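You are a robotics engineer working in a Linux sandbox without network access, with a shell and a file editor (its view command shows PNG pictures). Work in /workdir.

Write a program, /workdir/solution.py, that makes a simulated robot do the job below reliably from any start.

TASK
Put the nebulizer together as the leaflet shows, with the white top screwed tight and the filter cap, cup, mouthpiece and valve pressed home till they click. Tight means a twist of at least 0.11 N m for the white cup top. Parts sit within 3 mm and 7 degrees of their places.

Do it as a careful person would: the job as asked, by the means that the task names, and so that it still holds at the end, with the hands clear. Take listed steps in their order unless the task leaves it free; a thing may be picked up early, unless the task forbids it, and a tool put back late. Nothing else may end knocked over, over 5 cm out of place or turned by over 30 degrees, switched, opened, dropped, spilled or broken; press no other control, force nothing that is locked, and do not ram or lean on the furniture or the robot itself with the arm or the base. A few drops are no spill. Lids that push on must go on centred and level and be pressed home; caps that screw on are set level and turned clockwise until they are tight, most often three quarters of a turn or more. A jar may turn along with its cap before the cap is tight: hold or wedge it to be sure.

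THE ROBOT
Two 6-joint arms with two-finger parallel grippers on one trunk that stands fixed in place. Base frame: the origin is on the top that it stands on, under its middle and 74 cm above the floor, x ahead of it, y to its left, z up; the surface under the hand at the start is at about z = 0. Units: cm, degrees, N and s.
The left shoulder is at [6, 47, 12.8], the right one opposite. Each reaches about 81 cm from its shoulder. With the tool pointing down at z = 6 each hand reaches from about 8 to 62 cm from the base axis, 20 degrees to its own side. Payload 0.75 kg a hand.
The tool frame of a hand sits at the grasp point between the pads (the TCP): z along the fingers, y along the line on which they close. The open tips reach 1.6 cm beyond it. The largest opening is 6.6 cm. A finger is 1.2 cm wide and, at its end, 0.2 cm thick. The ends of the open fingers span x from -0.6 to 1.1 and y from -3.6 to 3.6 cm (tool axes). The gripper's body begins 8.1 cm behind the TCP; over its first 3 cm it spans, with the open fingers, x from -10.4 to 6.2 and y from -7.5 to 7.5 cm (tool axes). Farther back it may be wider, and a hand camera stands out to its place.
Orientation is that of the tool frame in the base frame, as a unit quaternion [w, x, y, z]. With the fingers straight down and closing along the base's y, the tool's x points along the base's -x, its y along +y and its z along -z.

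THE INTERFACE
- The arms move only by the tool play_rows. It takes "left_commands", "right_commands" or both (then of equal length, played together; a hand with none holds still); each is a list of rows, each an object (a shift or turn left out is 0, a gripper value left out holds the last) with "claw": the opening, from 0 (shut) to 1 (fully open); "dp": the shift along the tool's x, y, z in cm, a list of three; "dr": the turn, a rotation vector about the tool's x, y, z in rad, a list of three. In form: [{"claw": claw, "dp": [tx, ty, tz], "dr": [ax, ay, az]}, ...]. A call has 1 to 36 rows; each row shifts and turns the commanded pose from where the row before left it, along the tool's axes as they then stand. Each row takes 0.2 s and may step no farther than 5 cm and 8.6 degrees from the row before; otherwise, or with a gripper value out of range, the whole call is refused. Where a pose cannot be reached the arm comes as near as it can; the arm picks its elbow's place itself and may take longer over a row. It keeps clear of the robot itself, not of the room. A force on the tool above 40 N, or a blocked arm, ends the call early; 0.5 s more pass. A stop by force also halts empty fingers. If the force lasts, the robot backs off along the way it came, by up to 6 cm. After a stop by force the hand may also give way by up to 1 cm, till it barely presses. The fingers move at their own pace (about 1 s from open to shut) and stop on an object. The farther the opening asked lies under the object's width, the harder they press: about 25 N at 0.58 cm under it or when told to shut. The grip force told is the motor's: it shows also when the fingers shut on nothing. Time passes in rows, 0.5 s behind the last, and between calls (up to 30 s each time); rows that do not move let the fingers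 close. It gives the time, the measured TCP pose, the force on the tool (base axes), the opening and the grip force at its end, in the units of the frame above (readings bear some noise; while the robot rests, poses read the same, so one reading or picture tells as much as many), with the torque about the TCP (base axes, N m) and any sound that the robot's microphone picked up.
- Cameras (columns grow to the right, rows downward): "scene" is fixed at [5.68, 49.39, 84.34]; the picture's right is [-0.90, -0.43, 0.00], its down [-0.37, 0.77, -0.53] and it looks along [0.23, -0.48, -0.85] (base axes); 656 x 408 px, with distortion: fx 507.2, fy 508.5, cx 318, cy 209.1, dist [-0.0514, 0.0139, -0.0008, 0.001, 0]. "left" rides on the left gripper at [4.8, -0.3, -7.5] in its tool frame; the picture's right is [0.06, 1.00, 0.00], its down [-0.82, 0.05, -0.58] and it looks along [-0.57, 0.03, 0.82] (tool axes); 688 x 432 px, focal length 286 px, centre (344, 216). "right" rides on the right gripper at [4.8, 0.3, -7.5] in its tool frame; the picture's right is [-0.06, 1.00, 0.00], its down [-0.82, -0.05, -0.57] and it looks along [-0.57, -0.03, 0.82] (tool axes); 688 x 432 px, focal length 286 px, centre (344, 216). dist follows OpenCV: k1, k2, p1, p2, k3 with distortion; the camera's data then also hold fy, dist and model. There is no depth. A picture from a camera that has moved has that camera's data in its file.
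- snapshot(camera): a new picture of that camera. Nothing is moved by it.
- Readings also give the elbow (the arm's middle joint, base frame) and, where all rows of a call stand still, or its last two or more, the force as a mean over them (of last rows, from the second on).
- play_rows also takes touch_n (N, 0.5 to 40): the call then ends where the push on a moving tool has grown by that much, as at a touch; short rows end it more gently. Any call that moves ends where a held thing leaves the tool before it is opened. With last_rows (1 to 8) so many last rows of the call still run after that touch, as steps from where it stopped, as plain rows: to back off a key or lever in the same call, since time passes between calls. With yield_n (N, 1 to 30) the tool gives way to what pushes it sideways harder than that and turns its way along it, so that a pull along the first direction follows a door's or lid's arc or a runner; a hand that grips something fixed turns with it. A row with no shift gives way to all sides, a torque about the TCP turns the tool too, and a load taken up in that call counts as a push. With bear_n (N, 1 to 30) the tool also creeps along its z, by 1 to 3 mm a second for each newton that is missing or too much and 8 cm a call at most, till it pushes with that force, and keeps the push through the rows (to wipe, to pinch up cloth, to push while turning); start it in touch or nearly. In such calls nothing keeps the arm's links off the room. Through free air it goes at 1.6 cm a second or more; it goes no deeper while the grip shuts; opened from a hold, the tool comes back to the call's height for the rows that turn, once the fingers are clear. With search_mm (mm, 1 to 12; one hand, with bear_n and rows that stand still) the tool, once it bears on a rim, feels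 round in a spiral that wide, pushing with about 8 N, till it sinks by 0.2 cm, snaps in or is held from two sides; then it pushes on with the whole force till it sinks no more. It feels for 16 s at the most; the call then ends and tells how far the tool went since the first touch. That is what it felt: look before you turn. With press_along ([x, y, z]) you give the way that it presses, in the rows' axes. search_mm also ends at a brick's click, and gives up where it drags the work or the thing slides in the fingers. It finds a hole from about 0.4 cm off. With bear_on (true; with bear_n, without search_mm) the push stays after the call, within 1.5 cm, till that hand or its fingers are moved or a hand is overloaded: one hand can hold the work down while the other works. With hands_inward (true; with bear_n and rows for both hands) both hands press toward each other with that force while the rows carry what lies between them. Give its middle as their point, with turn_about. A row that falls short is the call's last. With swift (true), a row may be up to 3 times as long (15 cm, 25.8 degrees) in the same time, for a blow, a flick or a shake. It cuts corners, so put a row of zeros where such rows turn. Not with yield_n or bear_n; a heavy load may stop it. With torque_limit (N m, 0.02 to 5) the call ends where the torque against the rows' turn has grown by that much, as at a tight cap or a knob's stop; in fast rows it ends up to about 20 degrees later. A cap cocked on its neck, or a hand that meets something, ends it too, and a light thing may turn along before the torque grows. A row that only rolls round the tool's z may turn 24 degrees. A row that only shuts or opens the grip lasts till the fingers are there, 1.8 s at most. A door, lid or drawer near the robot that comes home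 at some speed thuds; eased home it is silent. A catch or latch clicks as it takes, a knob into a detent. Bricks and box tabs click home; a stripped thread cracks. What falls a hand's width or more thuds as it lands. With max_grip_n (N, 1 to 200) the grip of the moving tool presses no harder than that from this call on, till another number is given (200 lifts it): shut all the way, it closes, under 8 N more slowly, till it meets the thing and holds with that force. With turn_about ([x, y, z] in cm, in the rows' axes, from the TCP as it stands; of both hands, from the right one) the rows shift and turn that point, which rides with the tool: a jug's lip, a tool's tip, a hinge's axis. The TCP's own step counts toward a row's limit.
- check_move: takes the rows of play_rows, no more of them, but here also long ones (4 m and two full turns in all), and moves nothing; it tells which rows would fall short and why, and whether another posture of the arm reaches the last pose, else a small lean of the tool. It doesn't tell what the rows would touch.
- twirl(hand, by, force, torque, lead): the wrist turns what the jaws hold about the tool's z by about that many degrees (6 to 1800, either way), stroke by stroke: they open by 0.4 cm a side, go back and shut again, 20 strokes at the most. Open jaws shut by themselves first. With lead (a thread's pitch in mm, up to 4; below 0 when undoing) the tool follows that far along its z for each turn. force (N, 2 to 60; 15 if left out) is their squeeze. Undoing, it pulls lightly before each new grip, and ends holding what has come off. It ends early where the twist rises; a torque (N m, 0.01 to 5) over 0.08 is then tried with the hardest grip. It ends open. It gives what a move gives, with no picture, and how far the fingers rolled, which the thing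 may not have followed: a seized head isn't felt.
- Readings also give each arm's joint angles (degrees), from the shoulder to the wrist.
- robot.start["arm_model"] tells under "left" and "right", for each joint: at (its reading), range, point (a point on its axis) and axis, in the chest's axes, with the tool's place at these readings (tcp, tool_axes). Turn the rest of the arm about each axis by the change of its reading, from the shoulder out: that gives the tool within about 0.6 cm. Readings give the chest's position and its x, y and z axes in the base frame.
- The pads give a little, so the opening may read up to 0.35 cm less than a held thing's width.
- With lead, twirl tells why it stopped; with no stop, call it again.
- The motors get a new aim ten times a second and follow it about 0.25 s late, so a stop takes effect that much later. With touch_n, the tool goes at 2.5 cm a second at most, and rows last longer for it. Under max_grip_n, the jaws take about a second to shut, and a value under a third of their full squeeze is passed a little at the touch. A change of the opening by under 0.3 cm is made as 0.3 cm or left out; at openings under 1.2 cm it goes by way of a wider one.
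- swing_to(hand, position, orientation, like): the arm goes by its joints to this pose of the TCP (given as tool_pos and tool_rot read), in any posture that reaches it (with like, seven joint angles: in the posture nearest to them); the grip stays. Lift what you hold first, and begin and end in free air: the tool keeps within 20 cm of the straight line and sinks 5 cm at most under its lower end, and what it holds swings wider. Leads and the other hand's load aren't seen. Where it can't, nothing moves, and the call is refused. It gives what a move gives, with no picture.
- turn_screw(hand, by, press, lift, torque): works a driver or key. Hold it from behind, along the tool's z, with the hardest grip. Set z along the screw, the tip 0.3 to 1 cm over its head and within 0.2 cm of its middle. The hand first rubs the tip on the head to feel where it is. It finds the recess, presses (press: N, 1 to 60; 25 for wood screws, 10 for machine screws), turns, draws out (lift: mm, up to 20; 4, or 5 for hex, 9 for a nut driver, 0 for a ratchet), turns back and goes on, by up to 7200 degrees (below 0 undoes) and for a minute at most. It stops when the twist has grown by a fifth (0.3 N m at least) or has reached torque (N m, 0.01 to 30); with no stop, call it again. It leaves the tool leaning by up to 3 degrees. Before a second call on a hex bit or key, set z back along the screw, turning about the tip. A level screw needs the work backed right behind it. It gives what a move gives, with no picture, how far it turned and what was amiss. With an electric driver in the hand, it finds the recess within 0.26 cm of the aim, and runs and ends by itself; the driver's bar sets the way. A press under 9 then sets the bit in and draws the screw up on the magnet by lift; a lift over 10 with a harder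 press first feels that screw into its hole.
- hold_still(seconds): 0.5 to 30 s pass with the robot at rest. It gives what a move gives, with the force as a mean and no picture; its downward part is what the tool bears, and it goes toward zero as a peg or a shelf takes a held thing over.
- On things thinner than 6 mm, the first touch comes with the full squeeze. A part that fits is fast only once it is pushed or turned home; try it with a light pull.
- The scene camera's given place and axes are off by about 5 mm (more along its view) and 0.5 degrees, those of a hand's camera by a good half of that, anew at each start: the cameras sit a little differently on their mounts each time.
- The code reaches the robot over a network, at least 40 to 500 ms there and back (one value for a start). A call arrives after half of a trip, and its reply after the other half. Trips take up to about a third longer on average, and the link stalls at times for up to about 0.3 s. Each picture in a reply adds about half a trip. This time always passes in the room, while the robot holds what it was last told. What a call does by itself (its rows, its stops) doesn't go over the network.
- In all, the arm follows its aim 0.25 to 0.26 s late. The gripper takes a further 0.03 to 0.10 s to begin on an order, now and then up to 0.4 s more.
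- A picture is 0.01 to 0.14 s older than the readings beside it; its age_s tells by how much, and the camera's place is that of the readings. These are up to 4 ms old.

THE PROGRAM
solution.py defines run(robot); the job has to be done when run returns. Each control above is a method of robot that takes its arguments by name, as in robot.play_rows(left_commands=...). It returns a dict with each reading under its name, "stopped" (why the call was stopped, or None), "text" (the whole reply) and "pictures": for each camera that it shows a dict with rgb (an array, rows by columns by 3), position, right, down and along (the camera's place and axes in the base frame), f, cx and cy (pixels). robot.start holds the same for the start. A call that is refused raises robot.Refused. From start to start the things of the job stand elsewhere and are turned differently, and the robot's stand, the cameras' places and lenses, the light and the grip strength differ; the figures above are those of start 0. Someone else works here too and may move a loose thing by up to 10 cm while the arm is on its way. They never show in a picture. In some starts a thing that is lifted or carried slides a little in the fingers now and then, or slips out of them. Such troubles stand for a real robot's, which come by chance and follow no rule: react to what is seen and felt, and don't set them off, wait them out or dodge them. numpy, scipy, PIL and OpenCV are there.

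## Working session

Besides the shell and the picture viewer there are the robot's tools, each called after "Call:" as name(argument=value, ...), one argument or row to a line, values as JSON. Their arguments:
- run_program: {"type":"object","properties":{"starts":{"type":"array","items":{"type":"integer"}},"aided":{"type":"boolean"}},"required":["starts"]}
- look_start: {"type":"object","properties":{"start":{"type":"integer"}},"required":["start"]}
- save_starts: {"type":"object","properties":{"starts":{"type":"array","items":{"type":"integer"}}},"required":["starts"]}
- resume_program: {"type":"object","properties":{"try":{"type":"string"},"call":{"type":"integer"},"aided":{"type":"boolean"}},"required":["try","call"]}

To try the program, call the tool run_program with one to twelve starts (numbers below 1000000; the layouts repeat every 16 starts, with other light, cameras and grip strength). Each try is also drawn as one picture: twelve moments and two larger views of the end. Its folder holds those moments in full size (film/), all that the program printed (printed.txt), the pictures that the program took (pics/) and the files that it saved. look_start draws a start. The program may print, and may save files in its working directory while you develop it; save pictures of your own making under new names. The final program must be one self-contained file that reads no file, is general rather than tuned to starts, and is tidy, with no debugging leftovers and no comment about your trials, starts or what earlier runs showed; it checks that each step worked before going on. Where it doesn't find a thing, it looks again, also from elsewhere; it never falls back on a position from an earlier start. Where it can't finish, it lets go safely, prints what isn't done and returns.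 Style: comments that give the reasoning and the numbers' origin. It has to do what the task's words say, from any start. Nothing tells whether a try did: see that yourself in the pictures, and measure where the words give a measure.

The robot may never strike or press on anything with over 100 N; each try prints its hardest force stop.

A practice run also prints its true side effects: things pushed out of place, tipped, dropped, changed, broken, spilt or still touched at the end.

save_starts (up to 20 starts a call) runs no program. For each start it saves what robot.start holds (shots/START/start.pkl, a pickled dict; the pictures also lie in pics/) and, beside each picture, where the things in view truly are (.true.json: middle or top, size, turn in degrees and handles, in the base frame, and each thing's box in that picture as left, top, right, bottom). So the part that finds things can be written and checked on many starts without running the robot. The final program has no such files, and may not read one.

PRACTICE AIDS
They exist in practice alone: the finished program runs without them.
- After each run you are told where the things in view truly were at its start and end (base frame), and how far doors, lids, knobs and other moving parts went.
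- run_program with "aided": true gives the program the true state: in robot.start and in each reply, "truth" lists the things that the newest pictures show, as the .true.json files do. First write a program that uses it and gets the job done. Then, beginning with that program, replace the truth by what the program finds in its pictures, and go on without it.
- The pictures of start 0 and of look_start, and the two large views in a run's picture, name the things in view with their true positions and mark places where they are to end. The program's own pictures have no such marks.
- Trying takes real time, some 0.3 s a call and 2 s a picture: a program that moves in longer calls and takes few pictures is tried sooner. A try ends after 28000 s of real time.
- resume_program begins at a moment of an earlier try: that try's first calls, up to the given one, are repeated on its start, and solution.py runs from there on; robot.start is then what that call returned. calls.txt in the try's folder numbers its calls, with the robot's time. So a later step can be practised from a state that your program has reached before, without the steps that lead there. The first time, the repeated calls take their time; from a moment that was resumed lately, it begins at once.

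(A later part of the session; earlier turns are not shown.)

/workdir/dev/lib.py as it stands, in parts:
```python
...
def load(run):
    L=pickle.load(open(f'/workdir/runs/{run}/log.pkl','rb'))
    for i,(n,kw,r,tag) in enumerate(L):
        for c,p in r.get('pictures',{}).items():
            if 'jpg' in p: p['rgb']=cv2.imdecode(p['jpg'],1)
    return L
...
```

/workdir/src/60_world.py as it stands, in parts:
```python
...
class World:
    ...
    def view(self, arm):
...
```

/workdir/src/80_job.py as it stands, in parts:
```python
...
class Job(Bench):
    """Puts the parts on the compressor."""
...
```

```bash
cd /workdir && cat src/70_plan.py; cat dev/lib.py dev/rec.py dev/build.py dev/ed.py
```

```text
# --------------------------------------------------------------------------
# Choosing how to hold the hand.
# --------------------------------------------------------------------------

# Points on one finger, with its pad at y = 0: on three edges, closest together at the tip,
# and on the knuckle, which stands out as far as the gripper's body.
FINGER = np.concatenate([
    *(FINGER_OUTLINE[corner] + np.outer(np.linspace(0, 1, 9) ** 1.5, root - FINGER_OUTLINE[corner])
      for corner, root in ((1, (-3.5, 1.0, -8.1)), (2, (1.75, 0.3, -3.2)), (3, (2.5, 4.0, -8.1)))),
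    lattice((-1.5, 0, 1.5), (2, 3.1, 4.2), (-3.0, -5.5))])


def hand_at(point, yaw, pitch):
    """The tool's pose with the fingertips at the point, the camera looking along `yaw`,
    and the fingers leaning that way from straight down by `pitch`."""
    return shift(*point) @ turn("z", yaw) @ turn("y", 180 - pitch) @ shift(*-PINCH)


def upright(pose):
    return shift(*pose[:3, 3]) @ turn("z", heading(pose[:, 0]))


def awkwardness(world, arm, tool, width, rise=0.0, skip=()):
    """A cost for holding the tool there and lifting it by `rise`; infinite if the arm
    can't, or if the hand would touch anything but `skip`."""
    high = shift(0, 0, rise) @ tool
    if np.linalg.norm(carry(high, (0, 0, -arm.hand)) - arm.shoulder) > arm.upper + arm.fore + 2:
        return np.inf
    palm = carry(tool, PALM)
    fingers = carry(tool, np.concatenate([(FINGER + (0, width / 2, 0)) * (1, side, 1)
                                          for side in (1, -1)]))
    # The robot's trunk stands on the origin, and each arm's foot under its shoulder.
    room = min(world.clearance(palm, skip), palm[:, 2].min() - 0.5,
               np.hypot(*palm[:, :2].T).min() - 7,
               np.hypot(*(palm - arm.shoulder)[:, :2].T).min() - 11)
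    gap = min(world.clearance(fingers, skip), fingers[:, 2].min() + 0.1)
    if room < 0.8 or gap < 0.2:
        return np.inf
    postures = np.array([arm.joints_for(tool), arm.joints_for(high)])
    if not all(arm.can_hold(joints) for joints in postures) or np.ptp(postures, axis=0).max() > 60:
        return np.inf
    elbow, wrist = postures[:, 2].min() - arm.crank, postures[:, 4].min()
    return (2 / room ** 2 + 0.3 / (gap + 0.3) ** 2 + (25 / elbow) ** 3 + (15 / wrist) ** 2
            + np.sum((postures[0, [3, 4, 5]] / (100, 150, 150)) ** 4))


def opening(name):
    """With this opening the fingers pass over the part with room to spare."""
    return min(PARTS[name].width + 1.6, 1.85 * PARTS[name].width, WIDEST)


def taking_cost(world, arm, tool, name, skip):
    """The awkwardness of lifting a part. The fingers must not catch a tray's rim as they shut."""
    cost = awkwardness(world, arm, tool, opening(name), 3, skip)
    shut = cost < np.inf and awkwardness(world, arm, tool, PARTS[name].width, 3, [name])
    return max(cost, shut)


def best_grasp(world, name, source, places):
    """The cheapest way to take the part from `source` to one of `places`:
    cost, arm, the tool's pose in the part's frame, and the place, turned as need be."""
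    part, width, options = PARTS[name], opening(name), [(np.inf, None, None, None)]
    yaws = np.arange(0, 360, 10)
    if name == "mouthpiece":   # the spout has to pass between the fingers
        yaws = yaws[np.abs(wrapped(yaws - 90, 180)) <= 20]
    turns = yaws[None, :] - yaws[:, None]
    barred = np.where(turns % (part.period or 10), np.inf, 0)
    for pitch in (0, 10, -10, 20, -20, 28, 36, 44):
        leaning = (pitch / 22) ** 2
        if leaning > min(option[0] for option in options):
            break
        grasps = [hand_at((0, 0, part.pinch), yaw, pitch) for yaw in yaws]
        for arm in world.arms:
            taking = np.array([taking_cost(world, arm, source @ grasp, name, [name])
                               for grasp in grasps])
            if taking.min() == np.inf:
                continue
            for place in places:
                giving = [awkwardness(world, arm, place @ grasp, width, part.entry + 1, [name])
                          for grasp in grasps]
                costs = leaning + taking[:, None] + giving + barred
                take, give = np.unravel_index(costs.argmin(), costs.shape)
                turned = place @ turn("z", turns[take, give])
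                options.append((costs.min(), arm, grasps[take], turned))
    return min(options, key=lambda option: option[0])


def cheapest(options, purpose):
    cost, *choice = min(options, key=lambda option: option[0], default=[np.inf])
    if cost == np.inf:
        raise OutOfReach(f"no hand can get near enough {purpose}")
    return choice


def best_righting(world, name, spots):
    """How to take a fallen part and put it on one of the spots, as upright as can be:
    the arm, the tool's pose in the part's frame, and the part's new pose.

    The hand can lean by some 45 degrees to either side before it meets the table, which
    rights a part that lies on its side. One that is upside down, or hemmed in, is first
    laid on its side in the open."""
    body, width, takes, options = world.things[name], opening(name), {}, []
    # The mouthpiece is taken above its spout; all are taken a little below their axis.
    pinch = np.array([0, 0, 4.25 if name == "mouthpiece" else max(PARTS[name].pinch, 1.1)])
    point = carry(body.pose, pinch) - 0.15 * UP
    axis, pitches = body.pose[:3, 2], np.arange(-56, 49, 8)
    for arm, yaw, pitch in product(world.arms, heading(axis) + np.arange(0, 360, 30), pitches):
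        tool = hand_at(point, yaw, pitch)
        if not 0.25 < abs(tool[:3, 1] @ axis) < 0.97:   # the pads lie flat on its sides or ends
            taking, grasp = taking_cost(world, arm, tool, name, []), inverse(body.pose) @ tool
            for lean in pitches:
                tilt = tilt_of(hand_at(point, yaw, lean) @ inverse(grasp))
                amiss = tilt / 4 if tilt < 15 else 12 + abs(tilt - 90) / 4   # from 15 it may topple
                cost = taking + amiss + (pitch ** 2 + lean ** 2) / 50 ** 2
                if cost < takes.get((arm, lean), [np.inf])[0]:
                    takes[arm, lean] = cost, grasp
    for (arm, lean), (cost, grasp) in sorted(takes.items(), key=lambda take: take[1][0]):
        if any(option[0] < cost for option in options):
            break
        for spot, yaw in product(spots, range(0, 360, 30)):
            put = Body(body.shape, hand_at(spot, yaw, lean) @ inverse(grasp))
            put.pose = put.resting(spot[2])
            room = world.clearance(put.hull(), [name])
            if room > 1:
                giving = awkwardness(world, arm, put.pose @ grasp, width, 3, [name])
                if giving < np.inf and tilt_of(put.pose) > 45:   # it will be taken again
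                    again = hand_at(carry(put.pose, pinch), heading(-put.pose[:, 2]), 48)
                    giving += min(awkwardness(world, arm, again, width, 3, [name]), 10)
                options.append((cost + giving + 4 / room, arm, grasp, put.pose))
    return cheapest(options, f"to stand the {name} up")


def best_reach(world, point, width, swings, name):
    """The arm, yaw and pitch with which to work on a point from as steep as can be,
    leaving the hand room to swing about it by the given angles."""
    options = []
    for arm in world.arms:
        for yaw in heading(point - arm.shoulder) + np.arange(-90, 91, 15):
            for pitch in (0, 5, 10, 15, 20, 26):
                tools = [hand_at(point, yaw + swing, pitch) for swing in swings]
                cost = max(awkwardness(world, arm, tool, width, 2, [name]) for tool in tools)
                options.append((cost + (pitch / 10) ** 2, arm, yaw, pitch))
    return cheapest(options, f"to fasten the {name}")


def best_viewpoint(world, point, distance, slant, aside):
    """The arm and the tool's pose for a look at the point, at least `slant` off the
    vertical, and about `aside` off the line from the shoulder."""
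    options = []
    for arm in world.arms:
        outward = heading(point - arm.shoulder)
        for yaw in np.arange(-90, 91, 10):
            for pitch in (-10, 0, 12, 25, 38):
                # 17 degrees off the tool's axis lies the middle of what the fingers leave free.
                ray = turn("z", outward + yaw) @ turn("y", -max(slant, pitch + 17))
                pose = (hand_at(point + distance * ray[:3, 2], outward + yaw, pitch)
                        @ shift(*PINCH - arm.mount[:3, 3]))
                cost = awkwardness(world, arm, pose, WIDEST) + (pitch / 25) ** 2
                options.append((cost + ((yaw - aside) / 20) ** 2, arm, pose))
    return cheapest(options, "to look")


import sys, glob, pickle, os
sys.path.insert(0,'/workdir/dev')
from sheet import *
QUIET=[]
def log(*a): QUIET or print(*a)
def keep(*a): pass
def report(*a): pass
for f in sorted(glob.glob('/workdir/src/[0-8]*.py')): exec(compile(open(f).read(),f,'exec'))
np.set_printoptions(precision=2, suppress=True, linewidth=200)
NAMES={'nebulizer leaflet':'leaflet','nebulizer compressor':'compressor','air filter':'filter','green baffle':'baffle','blue filter cap':'cap','nebulizer cup':'cup','white cup top':'top','clear mouthpiece':'mouthpiece','orange valve':'valve','gray peg tray':'trayR','small gray tray':'trayL'}
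def builder(n): return globals()[n.rstrip('LR')+'_shape']
def true_pose(t):
    n=NAMES[t['name']]; P=shift(*t['centre'][:2],t['foot_top_z'][0])@turn('z',t['yaw'])
    if n=='mouthpiece': P=P@shift(0,1.45,0)
    return P
def campose(p):
    T=np.eye(4); T[:3,:3]=Rotation.from_matrix(np.array([p['right'],p['down'],p['along']]).T).as_matrix(); T[:3,3]=p['position']; return T
def darkmask(v):
    d=(cv2.GaussianBlur(v.rgb,(0,0),1).max(2)<0.42*np.percentile(v.rgb[:150].max(2),60)).astype(np.uint8)
    d[:135]=0
    n,lab,st,_=cv2.connectedComponentsWithStats(cv2.morphologyEx(d,cv2.MORPH_OPEN,np.ones((5,5))))
    m=np.isin(lab,[i for i in range(1,n) if st[i,4]>5000]).astype(np.uint8)
    v.free[cv2.dilate(m,np.ones((13,13)))>0]=0
def draw(v,bodies,hiding=(),zoom=2,box=None):
    im=cv2.resize(v.rgb,None,fx=zoom,fy=zoom,interpolation=cv2.INTER_CUBIC)
    for b in bodies:
        _,px,out,_,looks=v.edges_of(b,[*bodies,*hiding]); d,w=v.match(px,out,looks,2)
        for p,dd,ww in zip(px,d,w):
            c=(0,255,0) if ww>0 and abs(dd)<0.6 else (255,255,0) if ww>0 and abs(dd)<1.2 else (255,0,0)
            cv2.circle(im,tuple(np.round((p+0.5)*zoom-0.5).astype(int).tolist()),1,c,-1)
    if box: im=im[int(box[1]*zoom):int(box[3]*zoom),int(box[0]*zoom):int(box[2]*zoom)]
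    return im
def coarse(v,bodies,rng=24):
    E=[v.edges_of(b,bodies) for b in bodies]; px=np.concatenate([e[1] for e in E])[::2]; out=np.concatenate([e[2] for e in E])[::2]; lk=np.concatenate([e[4] for e in E])[::2]
    ch=cv2.GaussianBlur(v.channels,(0,0),2.5); g=np.stack(np.meshgrid(np.arange(-rng,rng+1,2),np.arange(-rng,rng+1,2)),-1).reshape(-1,2)
    P=px[:,None]+g; r=np.arange(len(px))
    f=(sample(ch,P-2*out[:,None])-sample(ch,P+2*out[:,None]))[r,:,lk[:,0]]*lk[:,1:]*sample(v.free,P)
    d=g[np.tanh(f/20).sum(0).argmax()]
    v.pose=v.pose@turn('y',-np.degrees(d[0]/v.focal)*0.9)@turn('x',np.degrees(d[1]/v.focal)*0.9)

def truth_of(st):
    import json
    T={}
    for f in glob.glob(f'/workdir/shots/{st}/pics/*.true.json'):
        d=json.load(open(f)); d=d if isinstance(d,list) else d.get('things',d)
        for t in d:
            if t['name'] in NAMES: T[NAMES[t['name']]]=true_pose(t)
    return T
def load(run):
    L=pickle.load(open(f'/workdir/runs/{run}/log.pkl','rb'))
    for i,(n,kw,r,tag) in enumerate(L):
        for c,p in r.get('pictures',{}).items():
            if 'jpg' in p: p['rgb']=cv2.imdecode(p['jpg'],1)
    return L
def scene_of(L,K,i):
    k=K[i]; v=View(L[i][2]['pictures'][k['side']],k['pose']); v.hide_fingers(k['tool'],k['width'])
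    SH={**FURNITURE,**{n:p.shape for n,p in PARTS.items()}}
    for n in k.get('fitted',()): SH['compressor']=SH['compressor'].joined(PARTS[n].shape,PARTS[n].seat)
    for n,p in k['things'].items():
        if tilt_of(p)>25: SH[n]=fallen_shape(n)
    if 'fitted' not in k and len(k['things'])>=3 and i>22:
        for n,p in PARTS.items():
            if n in k['things'] or (k['load'] and k['load'][0]==n): break
            SH['compressor']=SH['compressor'].joined(p.shape,p.seat)
    B={n:Body(SH[n],p) for n,p in k['things'].items()}
    if k['load']:
        n,p=k['load']; B[n]=Body(squeezed_filter_shape(k['width'],p[1,:3]) if n=='filter' else SH[n],k['tool']@p)
    return v,B
def kept(run): return pickle.load(open(f'/workdir/runs/{run}/kept.pkl','rb'))
def job_at(run,i,L=None,K=None):
    L=L or load(run); K=K or kept(run); i=max(j for j in K if j<=i)
    class R: start=L[0][2]
    job=Job(R); v,B=scene_of(L,K,i)
    for n in K[i]['things']: job.world.put(n,B[n],(.05,.05,.05,.2,.2,.2))
    job.furniture['compressor']=B['compressor'].shape
    for arm in job.arms:
        j=max((j for j in K if j<=i and K[j]['side']==arm.side),default=None)
        if j: arm.errors=K[j]['errors'].copy(); arm.joints=arm.joints_for(K[j]['tool']); arm.width=K[j]['width']
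        arm.fence=job.things.get('leaflet')
    return job,v

import pickle, traceback
np.set_printoptions(precision=2, suppress=True, linewidth=200)
LOG = []
class Rec:
    def __init__(s, robot):
        s.robot = robot; s.start = robot.start; s.Refused = robot.Refused; LOG.append(('start', {}, robot.start, '')); s.tag = ''
    def __getattr__(s, n):
        def f(**kw):
            r = getattr(s.robot, n)(**kw); LOG.append((n, kw, r, s.tag))
            extra = [l for l in r.get('text', '').split('\n') if l and not l.startswith(('left_', 'right_', 'chest', 'clock', 'left joints', 'right joints', 'stops so far'))]
            if extra and n != 'snapshot': log('     #', n, extra)
            return r
        return f
def dump():
    out = []
    for n, kw, r, tag in LOG:
        r = dict(r)
        r['pictures'] = {c: {**{k: v for k, v in p.items() if k != 'rgb'}, 'jpg': cv2.imencode('.jpg', p['rgb'], [cv2.IMWRITE_JPEG_QUALITY, 97, cv2.IMWRITE_JPEG_SAMPLING_FACTOR, cv2.IMWRITE_JPEG_SAMPLING_FACTOR_444])[1]} for c, p in r.get('pictures', {}).items()}
        out.append((n, kw, r, tag))
    pickle.dump(out, open('log.pkl', 'wb')); pickle.dump(KEPT, open('kept.pkl', 'wb'))
OUT = open('log.txt', 'w')
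def log(*a): print(f'[{len(LOG) - 1}]', *a, file=OUT, flush=True)
KEPT = {}
def keep(job, arm, view):
    KEPT[max(i for i, e in enumerate(LOG) if e[0] == 'snapshot')] = dict(side=arm.side, pose=view.pose.copy(), tool=arm.tool, width=arm.width, things={n: b.pose.copy() for n, b in job.things.items()}, fitted=list(job.fitted), load=arm.load and (arm.load.name, arm.load.pose.copy()), errors=arm.errors.copy())
TRUE_NAMES = {'nebulizer leaflet': 'leaflet', 'nebulizer compressor': 'compressor', 'air filter': 'filter', 'green baffle': 'baffle', 'blue filter cap': 'cap', 'nebulizer cup': 'cup', 'white cup top': 'top', 'clear mouthpiece': 'mouthpiece', 'orange valve': 'valve', 'gray peg tray': 'right tray', 'small gray tray': 'left tray'}
def report(job, name):
    P = job.things[name].pose; t = None
    for e in LOG:
        for x in e[2].get('truth') or []:
            if TRUE_NAMES.get(x['name']) == name: t = x
    log('   EST', name, P[:3, 3], 'yaw %.1f tilt %.1f' % (heading(P[:, 0]), tilt_of(P)), '' if t is None else f"TRUE {t['centre']} yaw {t.get('yaw')} tilt {t.get('tilt')} z {t.get('foot_top_z')}")
main = globals().get('run')
def run(robot):
    try: main(Rec(robot))
    except Exception: log(traceback.format_exc()); print(traceback.format_exc()[-300:])
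    finally: dump()

"""python3 dev/build.py [main.py ...]  -> solution.py ; with --final strips #DEV lines"""
import sys,glob
final='--final' in sys.argv; extra=[a for a in sys.argv[1:] if not a.startswith('--')]
files=sorted(glob.glob('/workdir/src/[0-9]*.py'))+([] if final else ['/workdir/dev/rec.py'])+extra
s=''.join(open(f).read() for f in files)
if final: s=''.join(l for l in s.splitlines(True) if '#DEV' not in l)
open('/workdir/solution.py','w').write(s.rstrip('\n')+'\n'); compile(s,'solution.py','exec'); print(len(s.splitlines()),'lines')
def sub(p,a,b):
    p='/workdir/'+p; s=open(p).read(); assert s.count(a)==1,(p,a,s.count(a)); open(p,'w').write(s.replace(a,b))
def cut(p,a,b,new):
    p='/workdir/'+p; s=open(p).read(); i=s.index(a); j=s.index(b,i) if b else len(s); open(p,'w').write(s[:i]+new+s[j:])
G,S,M,T,V,A,W,P,J=('src/'+n+'.py' for n in '10_geometry 20_shape 30_models 35_parts 40_vision 50_arm 60_world 70_plan 80_job'.split())
```

```bash
cd /workdir && cat dev/pv.py dev/peek.py dev/e6.py dev/e7.py; ls runs/027_start219 runs/027_start219/pics | head -20; ls runs/027_start219/pics | grep png | tr '\n' ' '; cat runs/027_start219/printed.txt | tail -20
```

```text
"""pv.py RUN from to [step] [crop] : sheet of the program's own pictures, by call number"""
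from sheet import *
import json
d='../runs/'+sys.argv[1]; a,b=int(sys.argv[2]),int(sys.argv[3]); step=int(sys.argv[4]) if len(sys.argv)>4 else 1
calls=[l.split() for l in open(d+'/calls.txt')]; sn=[(int(c[0]),c[1]) for c in calls if c[-1]=='snapshot']
fs=[f for f in sorted(glob.glob(d+'/pics/*.png')) if not f.split('/')[-1].startswith('000')]
print(len(sn),len(fs))
sel=[(s,f) for s,f in zip(sn,fs) if a<=s[0]<=b][::step]
crop=len(sys.argv)>5
ims=[cv2.imread(f)[:,:,::-1] for s,f in sel]
ims=[i[50:330,184:504] if crop else cv2.resize(i,(344,216),interpolation=cv2.INTER_AREA) for i in ims]
sheet(ims,cols=5,labels=[f'{s[0]} {s[1]}s '+f.split('/')[-1][:5] for s,f in sel])
import pickle
def run(robot):
    out = [robot.start]
    for side in ('right', 'left'):
        r = robot.snapshot(camera=side); out.append(r)
        print(side, r.get(side + '_tool_pos'), r.get(side + '_tool_rot'), r.get(side + '_width'))
        for t in r.get('truth') or []:
            if any(k in t['name'] for k in ('mouth', 'top', 'compr')) and 'pajama' not in t['name']: print('  ', t['name'], t['centre'], t.get('yaw'), t.get('tilt'), t.get('foot_top_z'))
    pickle.dump(out, open('peek.pkl', 'wb'))
    print(list(robot.start), list(robot.start.get('pictures', {})))

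_go = Job.go
def go(self, arm, pose):
    if not hasattr(self, 'todrop'):
        self.rng = np.random.default_rng(int(abs(self.world.robot.start['right_tool_pos'][0]) * 1000 + self.world.robot.start['pictures']['left']['f'] * 100))
        self.todrop = set(self.rng.permutation(list(PARTS))[:3]); log('TODROP', self.todrop); print(*self.todrop)
    if arm.load and arm.load.name in self.todrop:
        name = arm.load.name; self.todrop.discard(name); f = self.rng.uniform(-0.3, 0.8)
        p = nudged(arm.tool, step_between(arm.tool, pose) * np.clip(f, 0, 1)); high = self.safe_height(arm)
        p[2, 3] = high if f > 0 else high + f * 3.3 * (high - arm.tool[2, 3])
        arm.travel(arm.raised(p), high if f > 0 else 0)
        log('DROP', name, round(f, 2), (arm.tool @ arm.load.pose)[:3, 3])
        arm.jaws(min(PARTS[name].width + 0.5, WIDEST)); arm.jaws(0); arm.send([])
    _go(self, arm, pose)
Job.go = go

_go = Job.go
def go(self, arm, pose):
    if not hasattr(self, 'todrop'):
        self.rng = np.random.default_rng(int(abs(self.world.robot.start['right_tool_pos'][0]) * 1000 + self.world.robot.start['pictures']['left']['f'] * 100))
        self.todrop = set(self.rng.permutation(list(PARTS))[:2]); log('TODROP', self.todrop); print(*self.todrop)
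    if arm.load and arm.load.name in self.todrop:
        name = arm.load.name; self.todrop.discard(name); f = self.rng.uniform(-0.3, 0.8)
        p = nudged(arm.tool, step_between(arm.tool, pose) * np.clip(f, 0, 1)); high = self.safe_height(arm)
        p[2, 3] = high if f > 0 else high + f * 3.3 * (high - arm.tool[2, 3])
        arm.travel(arm.raised(p), high if f > 0 else 0)
        log('DROP', name, round(f, 2), (arm.tool @ arm.load.pose)[:3, 3])
        arm.jaws(min(PARTS[name].width + 0.5, WIDEST)); arm.jaws(0); arm.send([])
    _go(self, arm, pose)
Job.go = go

_withdraw = Job.withdraw
def tilts():
    T = {}
    for e in LOG:
        for x in e[2].get('truth') or []: T[TRUE_NAMES.get(x['name'])] = (x['centre'], x.get('tilt'))
    return T['mouthpiece'], T['valve']
def withdraw(self):
    if 'valve' in self.fitted:
        print('before', tilts())
        shape = FURNITURE['compressor']
        for n in self.fitted[:-1]: shape = shape.joined(PARTS[n].shape, PARTS[n].seat)
        self.things['compressor'].shape = shape
        self.expect('valve', self.seat('valve'), 0)
        bd = Arm.bear_down
        Arm.bear_down = lambda arm, most, deepest: bd(arm, 25, deepest + 0.3)
        with suppress(Trouble): self.press('valve')
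        print('after', tilts())
    _withdraw(self)
Job.withdraw = withdraw
runs/027_start219:
calls.txt
film
film.png
pics
printed.txt
solution.py

runs/027_start219/pics:
000_left.json
000_left.png
000_right.json
000_right.png
000_scene.json
000_scene.png
004_right.json
004_right.png
007_right.json
007_right.png
009_right.json
000_left.png 000_right.png 000_scene.png 004_right.png 007_right.png 009_right.png 012_right.png 017_left.png 019_left.png 024_right.png 028_left.png 031_left.png 033_left.png 037_left.png 039_left.png 042_left.png 044_left.png 048_left.png 051_left.png 053_left.png 056_left.png 058_left.png 060_left.png 063_left.png 070_left.png 072_left.png 075_left.png 079_left.png 081_left.png 083_left.png 086_left.png 089_left.png 092_left.png 094_left.png 096_left.png 099_left.png 101_left.png 103_left.png 114_left.png 126_left.png 128_left.png 132_left.png 134_left.png 137_left.png 140_left.png 142_left.png 145_left.png 147_left.png 150_left.png 153_left.png 155_left.png 157_left.png 159_left.png 161_left.png 164_left.png 172_left.png 187_left.png 189_left.png 191_left.png 194_left.png 197_left.png 199_left.png 217_left.png 222_left.png 225_left.png 227_left.png 229_left.png 244_left.png 249_right.png 251_right.png 253_right.png 255_right.png 258_right.png 261_right.png 263_right.png 265_right.png 267_right.png 269_right.png 271_right.png 281_right.png 283_right.png 285_right.png 288_right.png 290_right.png 293_right.png 295_right.png 298_right.png 300_right.png 302_right.png 304_right.png 306_right.png 308_right.png 311_right.png 323_right.png 325_right.png 327_right.png 332_left.png 334_left.png 336_left.png 351_left.png 353_left.png 368_left.png 370_left.png 385_left.png 387_left.png 402_left.png 404_left.png 418_left.png 421_left.png 435_left.png 437_left.png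 452_left.png 454_left.png 457_right.png 460_right.png 463_right.png 465_right.png 467_right.png 469_right.png 472_right.png 474_right.png 476_right.png 479_right.png 481_right.png 483_right.png 485_right.png 492_right.png 495_right.png 497_right.png 499_right.png 502_right.png 504_right.png 506_right.png 511_right.png 514_right.png 516_right.png 518_right.png 520_right.png 522_right.png 524_right.png 530_right.png 533_right.png 535_right.png 537_right.png 539_right.png 541_right.png 543_right.png 551_right.png 555_right.png 557_right.png 559_right.png 561_right.png 563_right.png 565_right.png 570_right.png 573_right.png 579_right.png 581_right.png 584_right.png 586_right.png 588_right.png 592_right.png 594_right.png 599_right.png 601_right.png 603_right.png 607_right.png 612_right.png 614_right.png 616_right.png 620_right.png 625_right.png 627_right.png 629_right.png 633_right.png 638_right.png 640_right.png 642_right.png 645_right.png 651_right.png 653_right.png 655_right.png 657_right.png 659_right.png 662_right.png 664_right.png 666_right.png 668_right.png 670_right.png 673_right.png 675_right.png 677_right.png 679_right.png 681_right.png 684_right.png 686_right.png 688_right.png 690_right.png 692_right.png 695_right.png 697_right.png 700_left.png 702_left.png 705_left.png 707_left.png 709_left.png 711_left.png 713_left.png 716_left.png 718_left.png 720_left.png 722_left.png 724_left.png 726_left.png 728_left.png Stopped, because the mouthpiece was not found. Not fitted: mouthpiece, valve.
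```

```bash
cd /workdir && sed -n 405,600p runs/027_start219/calls.txt | cut -c1-170; cat runs/027_start219/pics/$(ls runs/027_start219/pics | grep json | sed -n 100p)
```

```text
405 696.2 s snapshot
406 698.8 s play_rows
407 699.1 s snapshot
408 706.2 s play_rows
409 710.9 s play_rows
410 711.2 s snapshot
411 717.4 s play_rows
412 717.7 s snapshot
413 725.5 s play_rows
414 727.3 s play_rows
415 727.6 s snapshot
416 729.3 s play_rows
417 729.6 s snapshot
418 731.7 s play_rows
419 732.0 s snapshot
420 733.5 s play_rows
421 733.8 s snapshot
422 735.9 s play_rows
423 738.1 s play_rows
424 738.5 s snapshot
425 746.4 s play_rows
426 746.8 s snapshot
427 751.1 s play_rows
428 751.5 s snapshot
429 755.7 s play_rows
430 756.0 s snapshot
431 759.2 s play_rows
432 759.5 s snapshot
433 762.5 s play_rows
434 762.9 s snapshot
435 766.0 s play_rows
436 766.4 s snapshot
437 769.5 s play_rows
438 770.7 s play_rows
439 773.1 s play_rows
440 774.8 s play_rows
441 776.4 s play_rows
442 778.0 s play_rows
443 778.4 s snapshot
444 781.8 s play_rows
445 784.1 s play_rows
446 784.4 s snapshot
447 788.7 s play_rows
448 789.1 s snapshot
449 793.1 s play_rows
450 793.5 s snapshot
451 796.7 s play_rows
452 797.0 s snapshot
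453 800.1 s play_rows
454 800.5 s snapshot
455 803.6 s play_rows
456 803.9 s snapshot
457 807.8 s play_rows
458 809.4 s play_rows
459 811.0 s play_rows
460 812.7 s play_rows
461 813.0 s snapshot
462 816.6 s play_rows
463 818.8 s play_rows
464 819.1 s snapshot
465 823.4 s play_rows
466 823.8 s snapshot
467 827.8 s play_rows
468 828.1 s snapshot
469 831.3 s play_rows
470 831.7 s snapshot
471 834.8 s play_rows
472 835.1 s snapshot
473 838.2 s play_rows
474 838.6 s snapshot
475 842.5 s play_rows
476 844.1 s play_rows
477 845.7 s play_rows
478 847.4 s play_rows
479 847.7 s snapshot
480 851.2 s play_rows
481 853.5 s play_rows
482 853.8 s snapshot
483 858.1 s play_rows
484 858.5 s snapshot
485 862.6 s play_rows
486 862.9 s snapshot
487 866.0 s play_rows
488 866.3 s snapshot
489 869.2 s play_rows
490 869.6 s snapshot
491 872.5 s play_rows
492 872.8 s snapshot
493 875.8 s play_rows
494 877.0 s play_rows
495 878.2 s play_rows
496 880.3 s play_rows
497 881.9 s play_rows
498 883.5 s play_rows
499 885.2 s play_rows
500 885.5 s snapshot
501 889.0 s play_rows
502 891.2 s play_rows
503 891.5 s snapshot
504 895.8 s play_rows
505 896.1 s snapshot
506 900.2 s play_rows
507 900.5 s snapshot
508 903.6 s play_rows
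509 903.9 s snapshot
510 906.8 s play_rows
511 907.2 s snapshot
512 910.1 s play_rows
513 910.4 s snapshot
514 914.2 s play_rows
515 915.8 s play_rows
516 917.4 s play_rows
517 919.1 s play_rows
518 919.4 s snapshot
519 922.8 s play_rows
520 928.9 s play_rows
521 929.2 s snapshot
522 933.2 s play_rows
523 935.0 s play_rows
524 937.1 s play_rows
525 939.1 s play_rows
526 939.5 s snapshot
527 941.7 s play_rows
528 942.1 s snapshot
529 948.0 s play_rows
530 949.5 s play_rows
531 949.8 s snapshot
532 974.5 s play_rows
533 974.8 s snapshot
534 981.0 s play_rows
535 981.3 s snapshot
536 994.1 s play_rows
537 995.8 s play_rows
538 996.1 s snapshot
539 998.0 s play_rows
540 998.3 s snapshot
541 1000.2 s play_rows
542 1001.6 s play_rows
543 1006.6 s play_rows
544 1008.0 s play_rows
545 1008.3 s snapshot
546 1032.0 s play_rows
547 1032.4 s snapshot
548 1038.6 s play_rows
549 1038.9 s snapshot
550 1051.9 s play_rows
551 1053.8 s play_rows
552 1054.1 s snapshot
553 1056.0 s play_rows
554 1057.4 s play_rows
555 1061.7 s play_rows
556 1063.2 s play_rows
557 1063.5 s snapshot
558 1088.3 s play_rows
559 1088.6 s snapshot
560 1094.8 s play_rows
561 1095.2 s snapshot
562 1108.0 s play_rows
563 1109.7 s play_rows
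564 1110.0 s snapshot
565 1111.9 s play_rows
566 1113.3 s play_rows
567 1118.1 s play_rows
568 1119.7 s play_rows
569 1120.0 s snapshot
570 1145.0 s play_rows
571 1145.3 s snapshot
572 1151.5 s play_rows
573 1151.8 s snapshot
574 1165.0 s play_rows
575 1166.6 s play_rows
576 1166.9 s snapshot
577 1168.8 s play_rows
578 1170.2 s play_rows
579 1175.0 s play_rows
580 1176.4 s play_rows
581 1176.7 s snapshot
582 1200.5 s play_rows
583 1200.9 s snapshot
584 1207.0 s play_rows
585 1207.4 s snapshot
586 1221.2 s play_rows
587 1223.0 s play_rows
588 1223.4 s snapshot
589 1225.3 s play_rows
590 1226.5 s play_rows
591 1231.0 s play_rows
592 1232.5 s play_rows
593 1232.8 s snapshot
594 1256.5 s play_rows
595 1256.9 s snapshot
596 1263.0 s play_rows
597 1263.4 s snapshot
598 1269.4 s play_rows
599 1269.8 s snapshot
600 1292.5 s play_rows
{"position": [32.27, 6.93, 21.84], "right": [0.9448, -0.3261, -0.0315], "down": [-0.2395, -0.7529, 0.613], "along": [-0.2236, -0.5716, -0.7894], "f": 285.6, "cx": 344.0, "cy": 216.0, "age_s": 0.03}
```

Call:
save_starts(
  starts=[209,210,219],
)

```text
shots/209: start.pkl, pics/000_scene.true.json, pics/000_right.true.json, pics/000_left.true.json
shots/210: start.pkl, pics/000_scene.true.json, pics/000_right.true.json, pics/000_left.true.json
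shots/219: start.pkl, pics/000_scene.true.json, pics/000_right.true.json, pics/000_left.true.json
```

```bash
cd /workdir/dev && cat k1.py; cat sheet.py; python3 pv.py 027_start219 415 545 2 c
```

```text
"""collect held sequences (pick .. first release) with truth into /tmp/held/*.pkl"""
from lib import *
import re
os.makedirs('/tmp/held',exist_ok=True)
for d in sorted(sum([glob.glob(f'../runs/{a}*') for a in sys.argv[1:]],[])):
    if not os.path.exists(d+'/log.pkl'): continue
    L=pickle.load(open(d+'/log.pkl','rb')); K=pickle.load(open(d+'/kept.pkl','rb')); txt=open(d+'/log.txt').read().split('\n')
    lined=[max(x for x in K if x<=int(re.match(r'\[(\d+)',l).group(1))) for l in txt if ' lined ' in l]
    seqs=[]; cur=[]
    for i in sorted(K):
        if K[i]['load']: cur.append(i)
        elif cur: seqs.append(cur); cur=[]
    for s in seqs:
        if not set(s)&set(lined): continue
        s=s[:20]; name=K[s[0]]['load'][0]
        pickle.dump(dict(run=d[8:],name=name,L={i:L[i] for i in s},K={i:K[i] for i in s},lined=[i for i in lined if i in s]),open(f'/tmp/held/{name}_{d[8:]}_{s[0]}.pkl','wb'))
import sys, glob, numpy as np, cv2
def sheet(ims, out='/tmp/a.png', cols=3, labels=None):
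    h=max(i.shape[0] for i in ims); w=max(i.shape[1] for i in ims)
    rows=(len(ims)+cols-1)//cols
    W=np.zeros((rows*h,cols*w,3),np.uint8)
    for k,i in enumerate(ims):
        y,x=(k//cols)*h,(k%cols)*w
        W[y:y+i.shape[0],x:x+i.shape[1]]=i
        if labels: cv2.putText(W,str(labels[k]),(x+3,y+14),0,0.5,(255,0,255),1)
    cv2.imwrite(out,W[:,:,::-1])
def plot(x,ys,title='',size=(260,220),line=False):
    im=np.full((size[1],size[0],3),255,np.uint8); x=np.asarray(x,float); ys=np.atleast_2d(np.asarray(ys,float))
    x0,x1,y0,y1=np.nanmin(x),np.nanmax(x)+1e-9,np.nanmin(ys),np.nanmax(ys)+1e-9
    f=lambda a,b:(int(10+(a-x0)/(x1-x0)*(size[0]-20)),int(size[1]-18-(b-y0)/(y1-y0)*(size[1]-40)))
    cv2.line(im,f(x0,0),f(x1,0),(200,200,200)); cv2.line(im,f(0,y0),f(0,y1),(200,200,200))
    for y,c in zip(ys,[(220,0,0),(0,150,0),(0,0,220),(0,0,0)]):
        pts=[f(a,b) for a,b in zip(x,y) if np.isfinite(b)]
        for p in pts: cv2.circle(im,p,2,c,-1)
        if line: cv2.polylines(im,[np.array(pts)],False,c)
    cv2.putText(im,title,(2,12),0,0.42,(0,0,0)); cv2.putText(im,f'x {x0:.2f}..{x1:.2f} y {y0:.2f}..{y1:.2f}',(2,size[1]-4),0,0.42,(0,0,0))
    return im
if __name__=='__main__':
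    d=sys.argv[1]; fs=[]
    for a in sys.argv[2:]: fs+=sorted(glob.glob(f'{d}/pics/{a}*.png'))
    sheet([cv2.imread(f)[:,:,::-1] for f in fs],cols=2 if len(fs)<=4 else 3,labels=[f.split('/')[-1] for f in fs])
212 212
```

View /tmp/a.png

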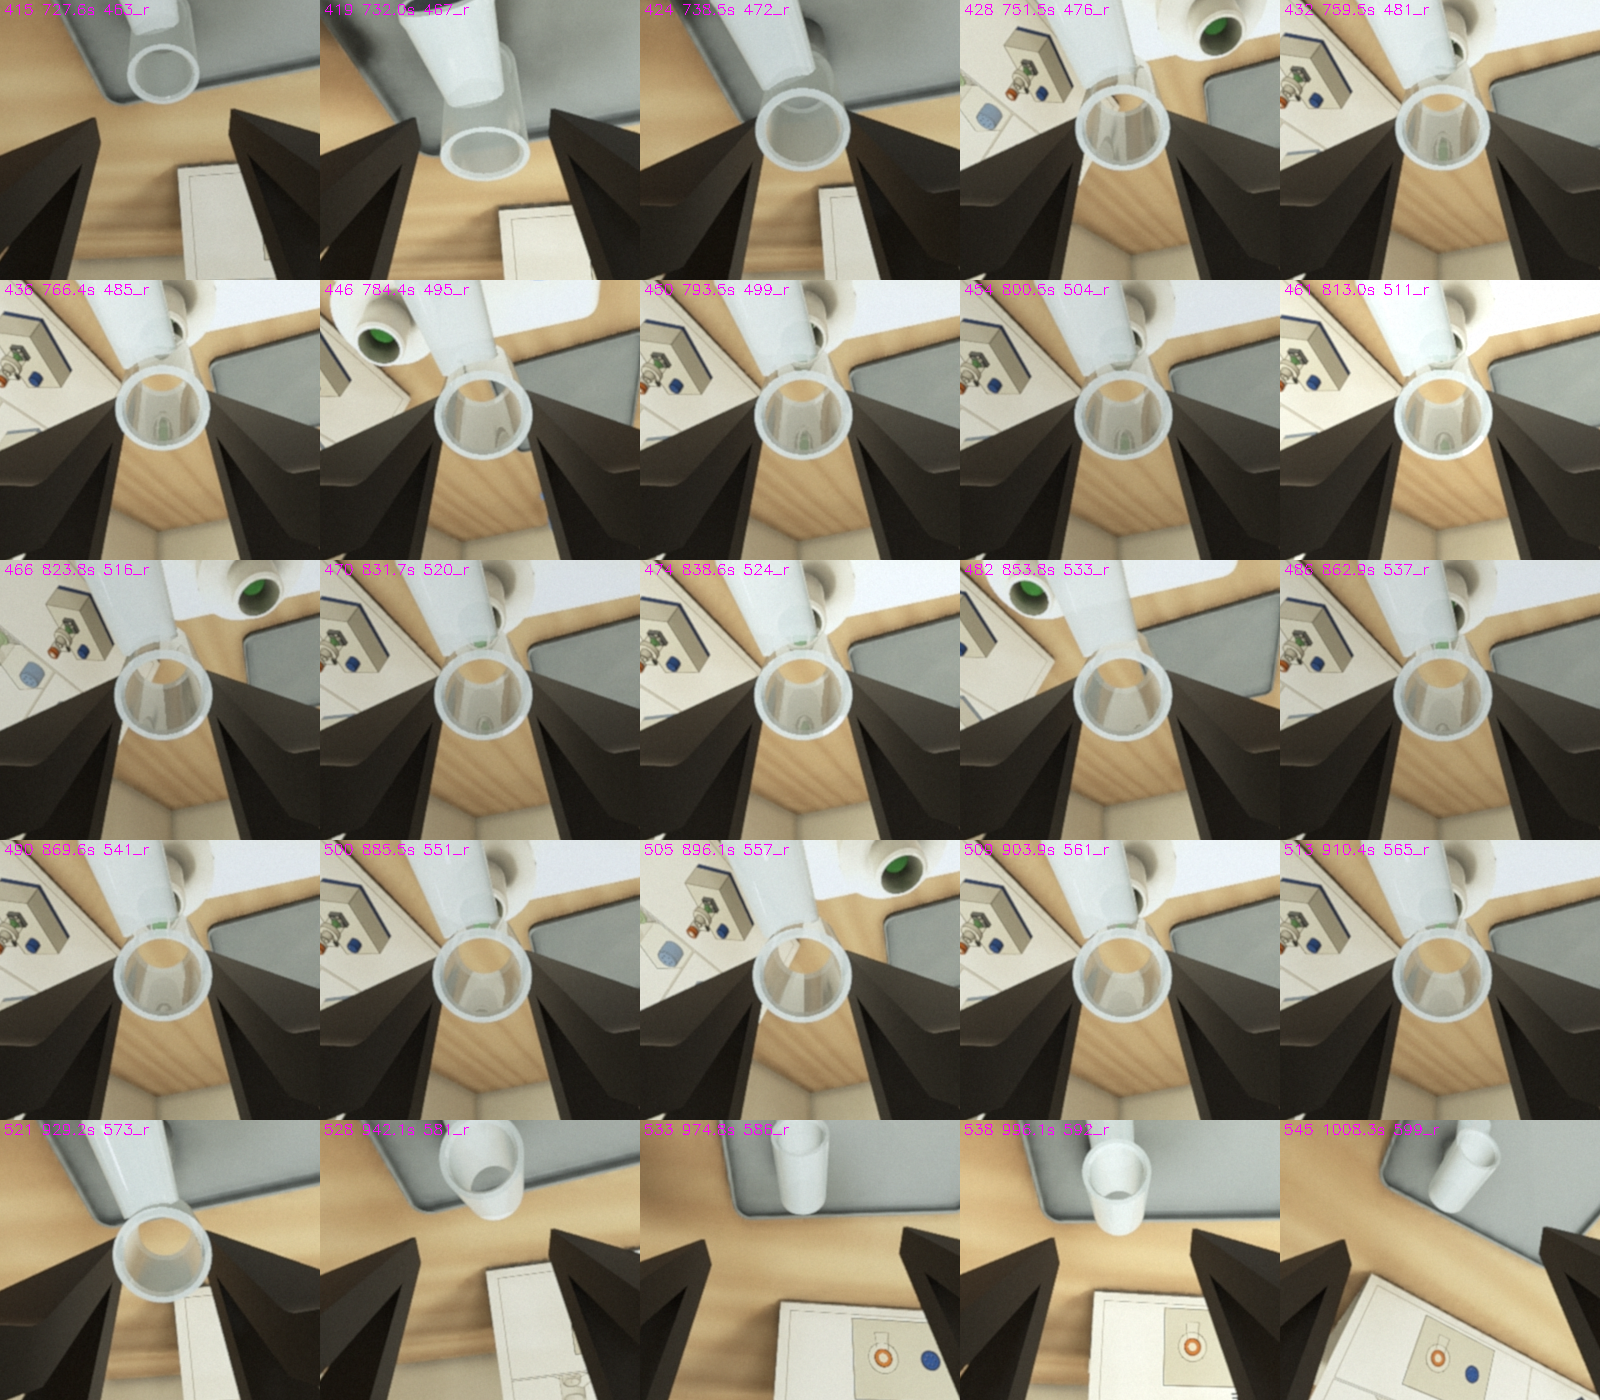

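```bash
cd /workdir/dev && cat > own.py <<'EOF'
"""offline access to a final-build run's own pictures"""
from lib import *
import json
def own(run):
    d='/workdir/runs/'+run
    calls=[l.split() for l in open(d+'/calls.txt')]; sn=[int(c[0]) for c in calls if c[-1]=='snapshot']
    fs=sorted((f for f in glob.glob(d+'/pics/*.png') if not f.split('/')[-1].startswith('000')),key=lambda f:int(f.split('/')[-1].split('_')[0]))
    assert len(sn)==len(fs)
    return dict(zip(sn,fs))
def pic(f):
    p=json.load(open(f[:-4]+'.json')); p['rgb']=cv2.imread(f)[:,:,::-1].copy(); return p
def fresh(start):
    class R: pass
    R.start=pickle.load(open(f'/workdir/shots/{start}/start.pkl','rb'))
    R.snapshot=staticmethod(lambda camera: {'pictures':{camera:R.p}})
    return Job(R)
def see(job,f,width=6.6):
    arm=job.arms[f.endswith('right.png')]; arm.width=width; job.world.robot.p=pic(f)
    return arm,job.world.view(arm)
EOF
mkdir -p keep && for r in 209 210 219; do mkdir -p keep/027_start$r; cp -r ../runs/027_start$r/pics ../runs/027_start$r/calls.txt keep/027_start$r/; done; du -sh keep; df -h /workdir | tail -1
python3 pv.py 027_start210 385 700 2 c
```

```text
271M	keep
/dev/vda        252G  6.0G   76G   8% /
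262 262
```

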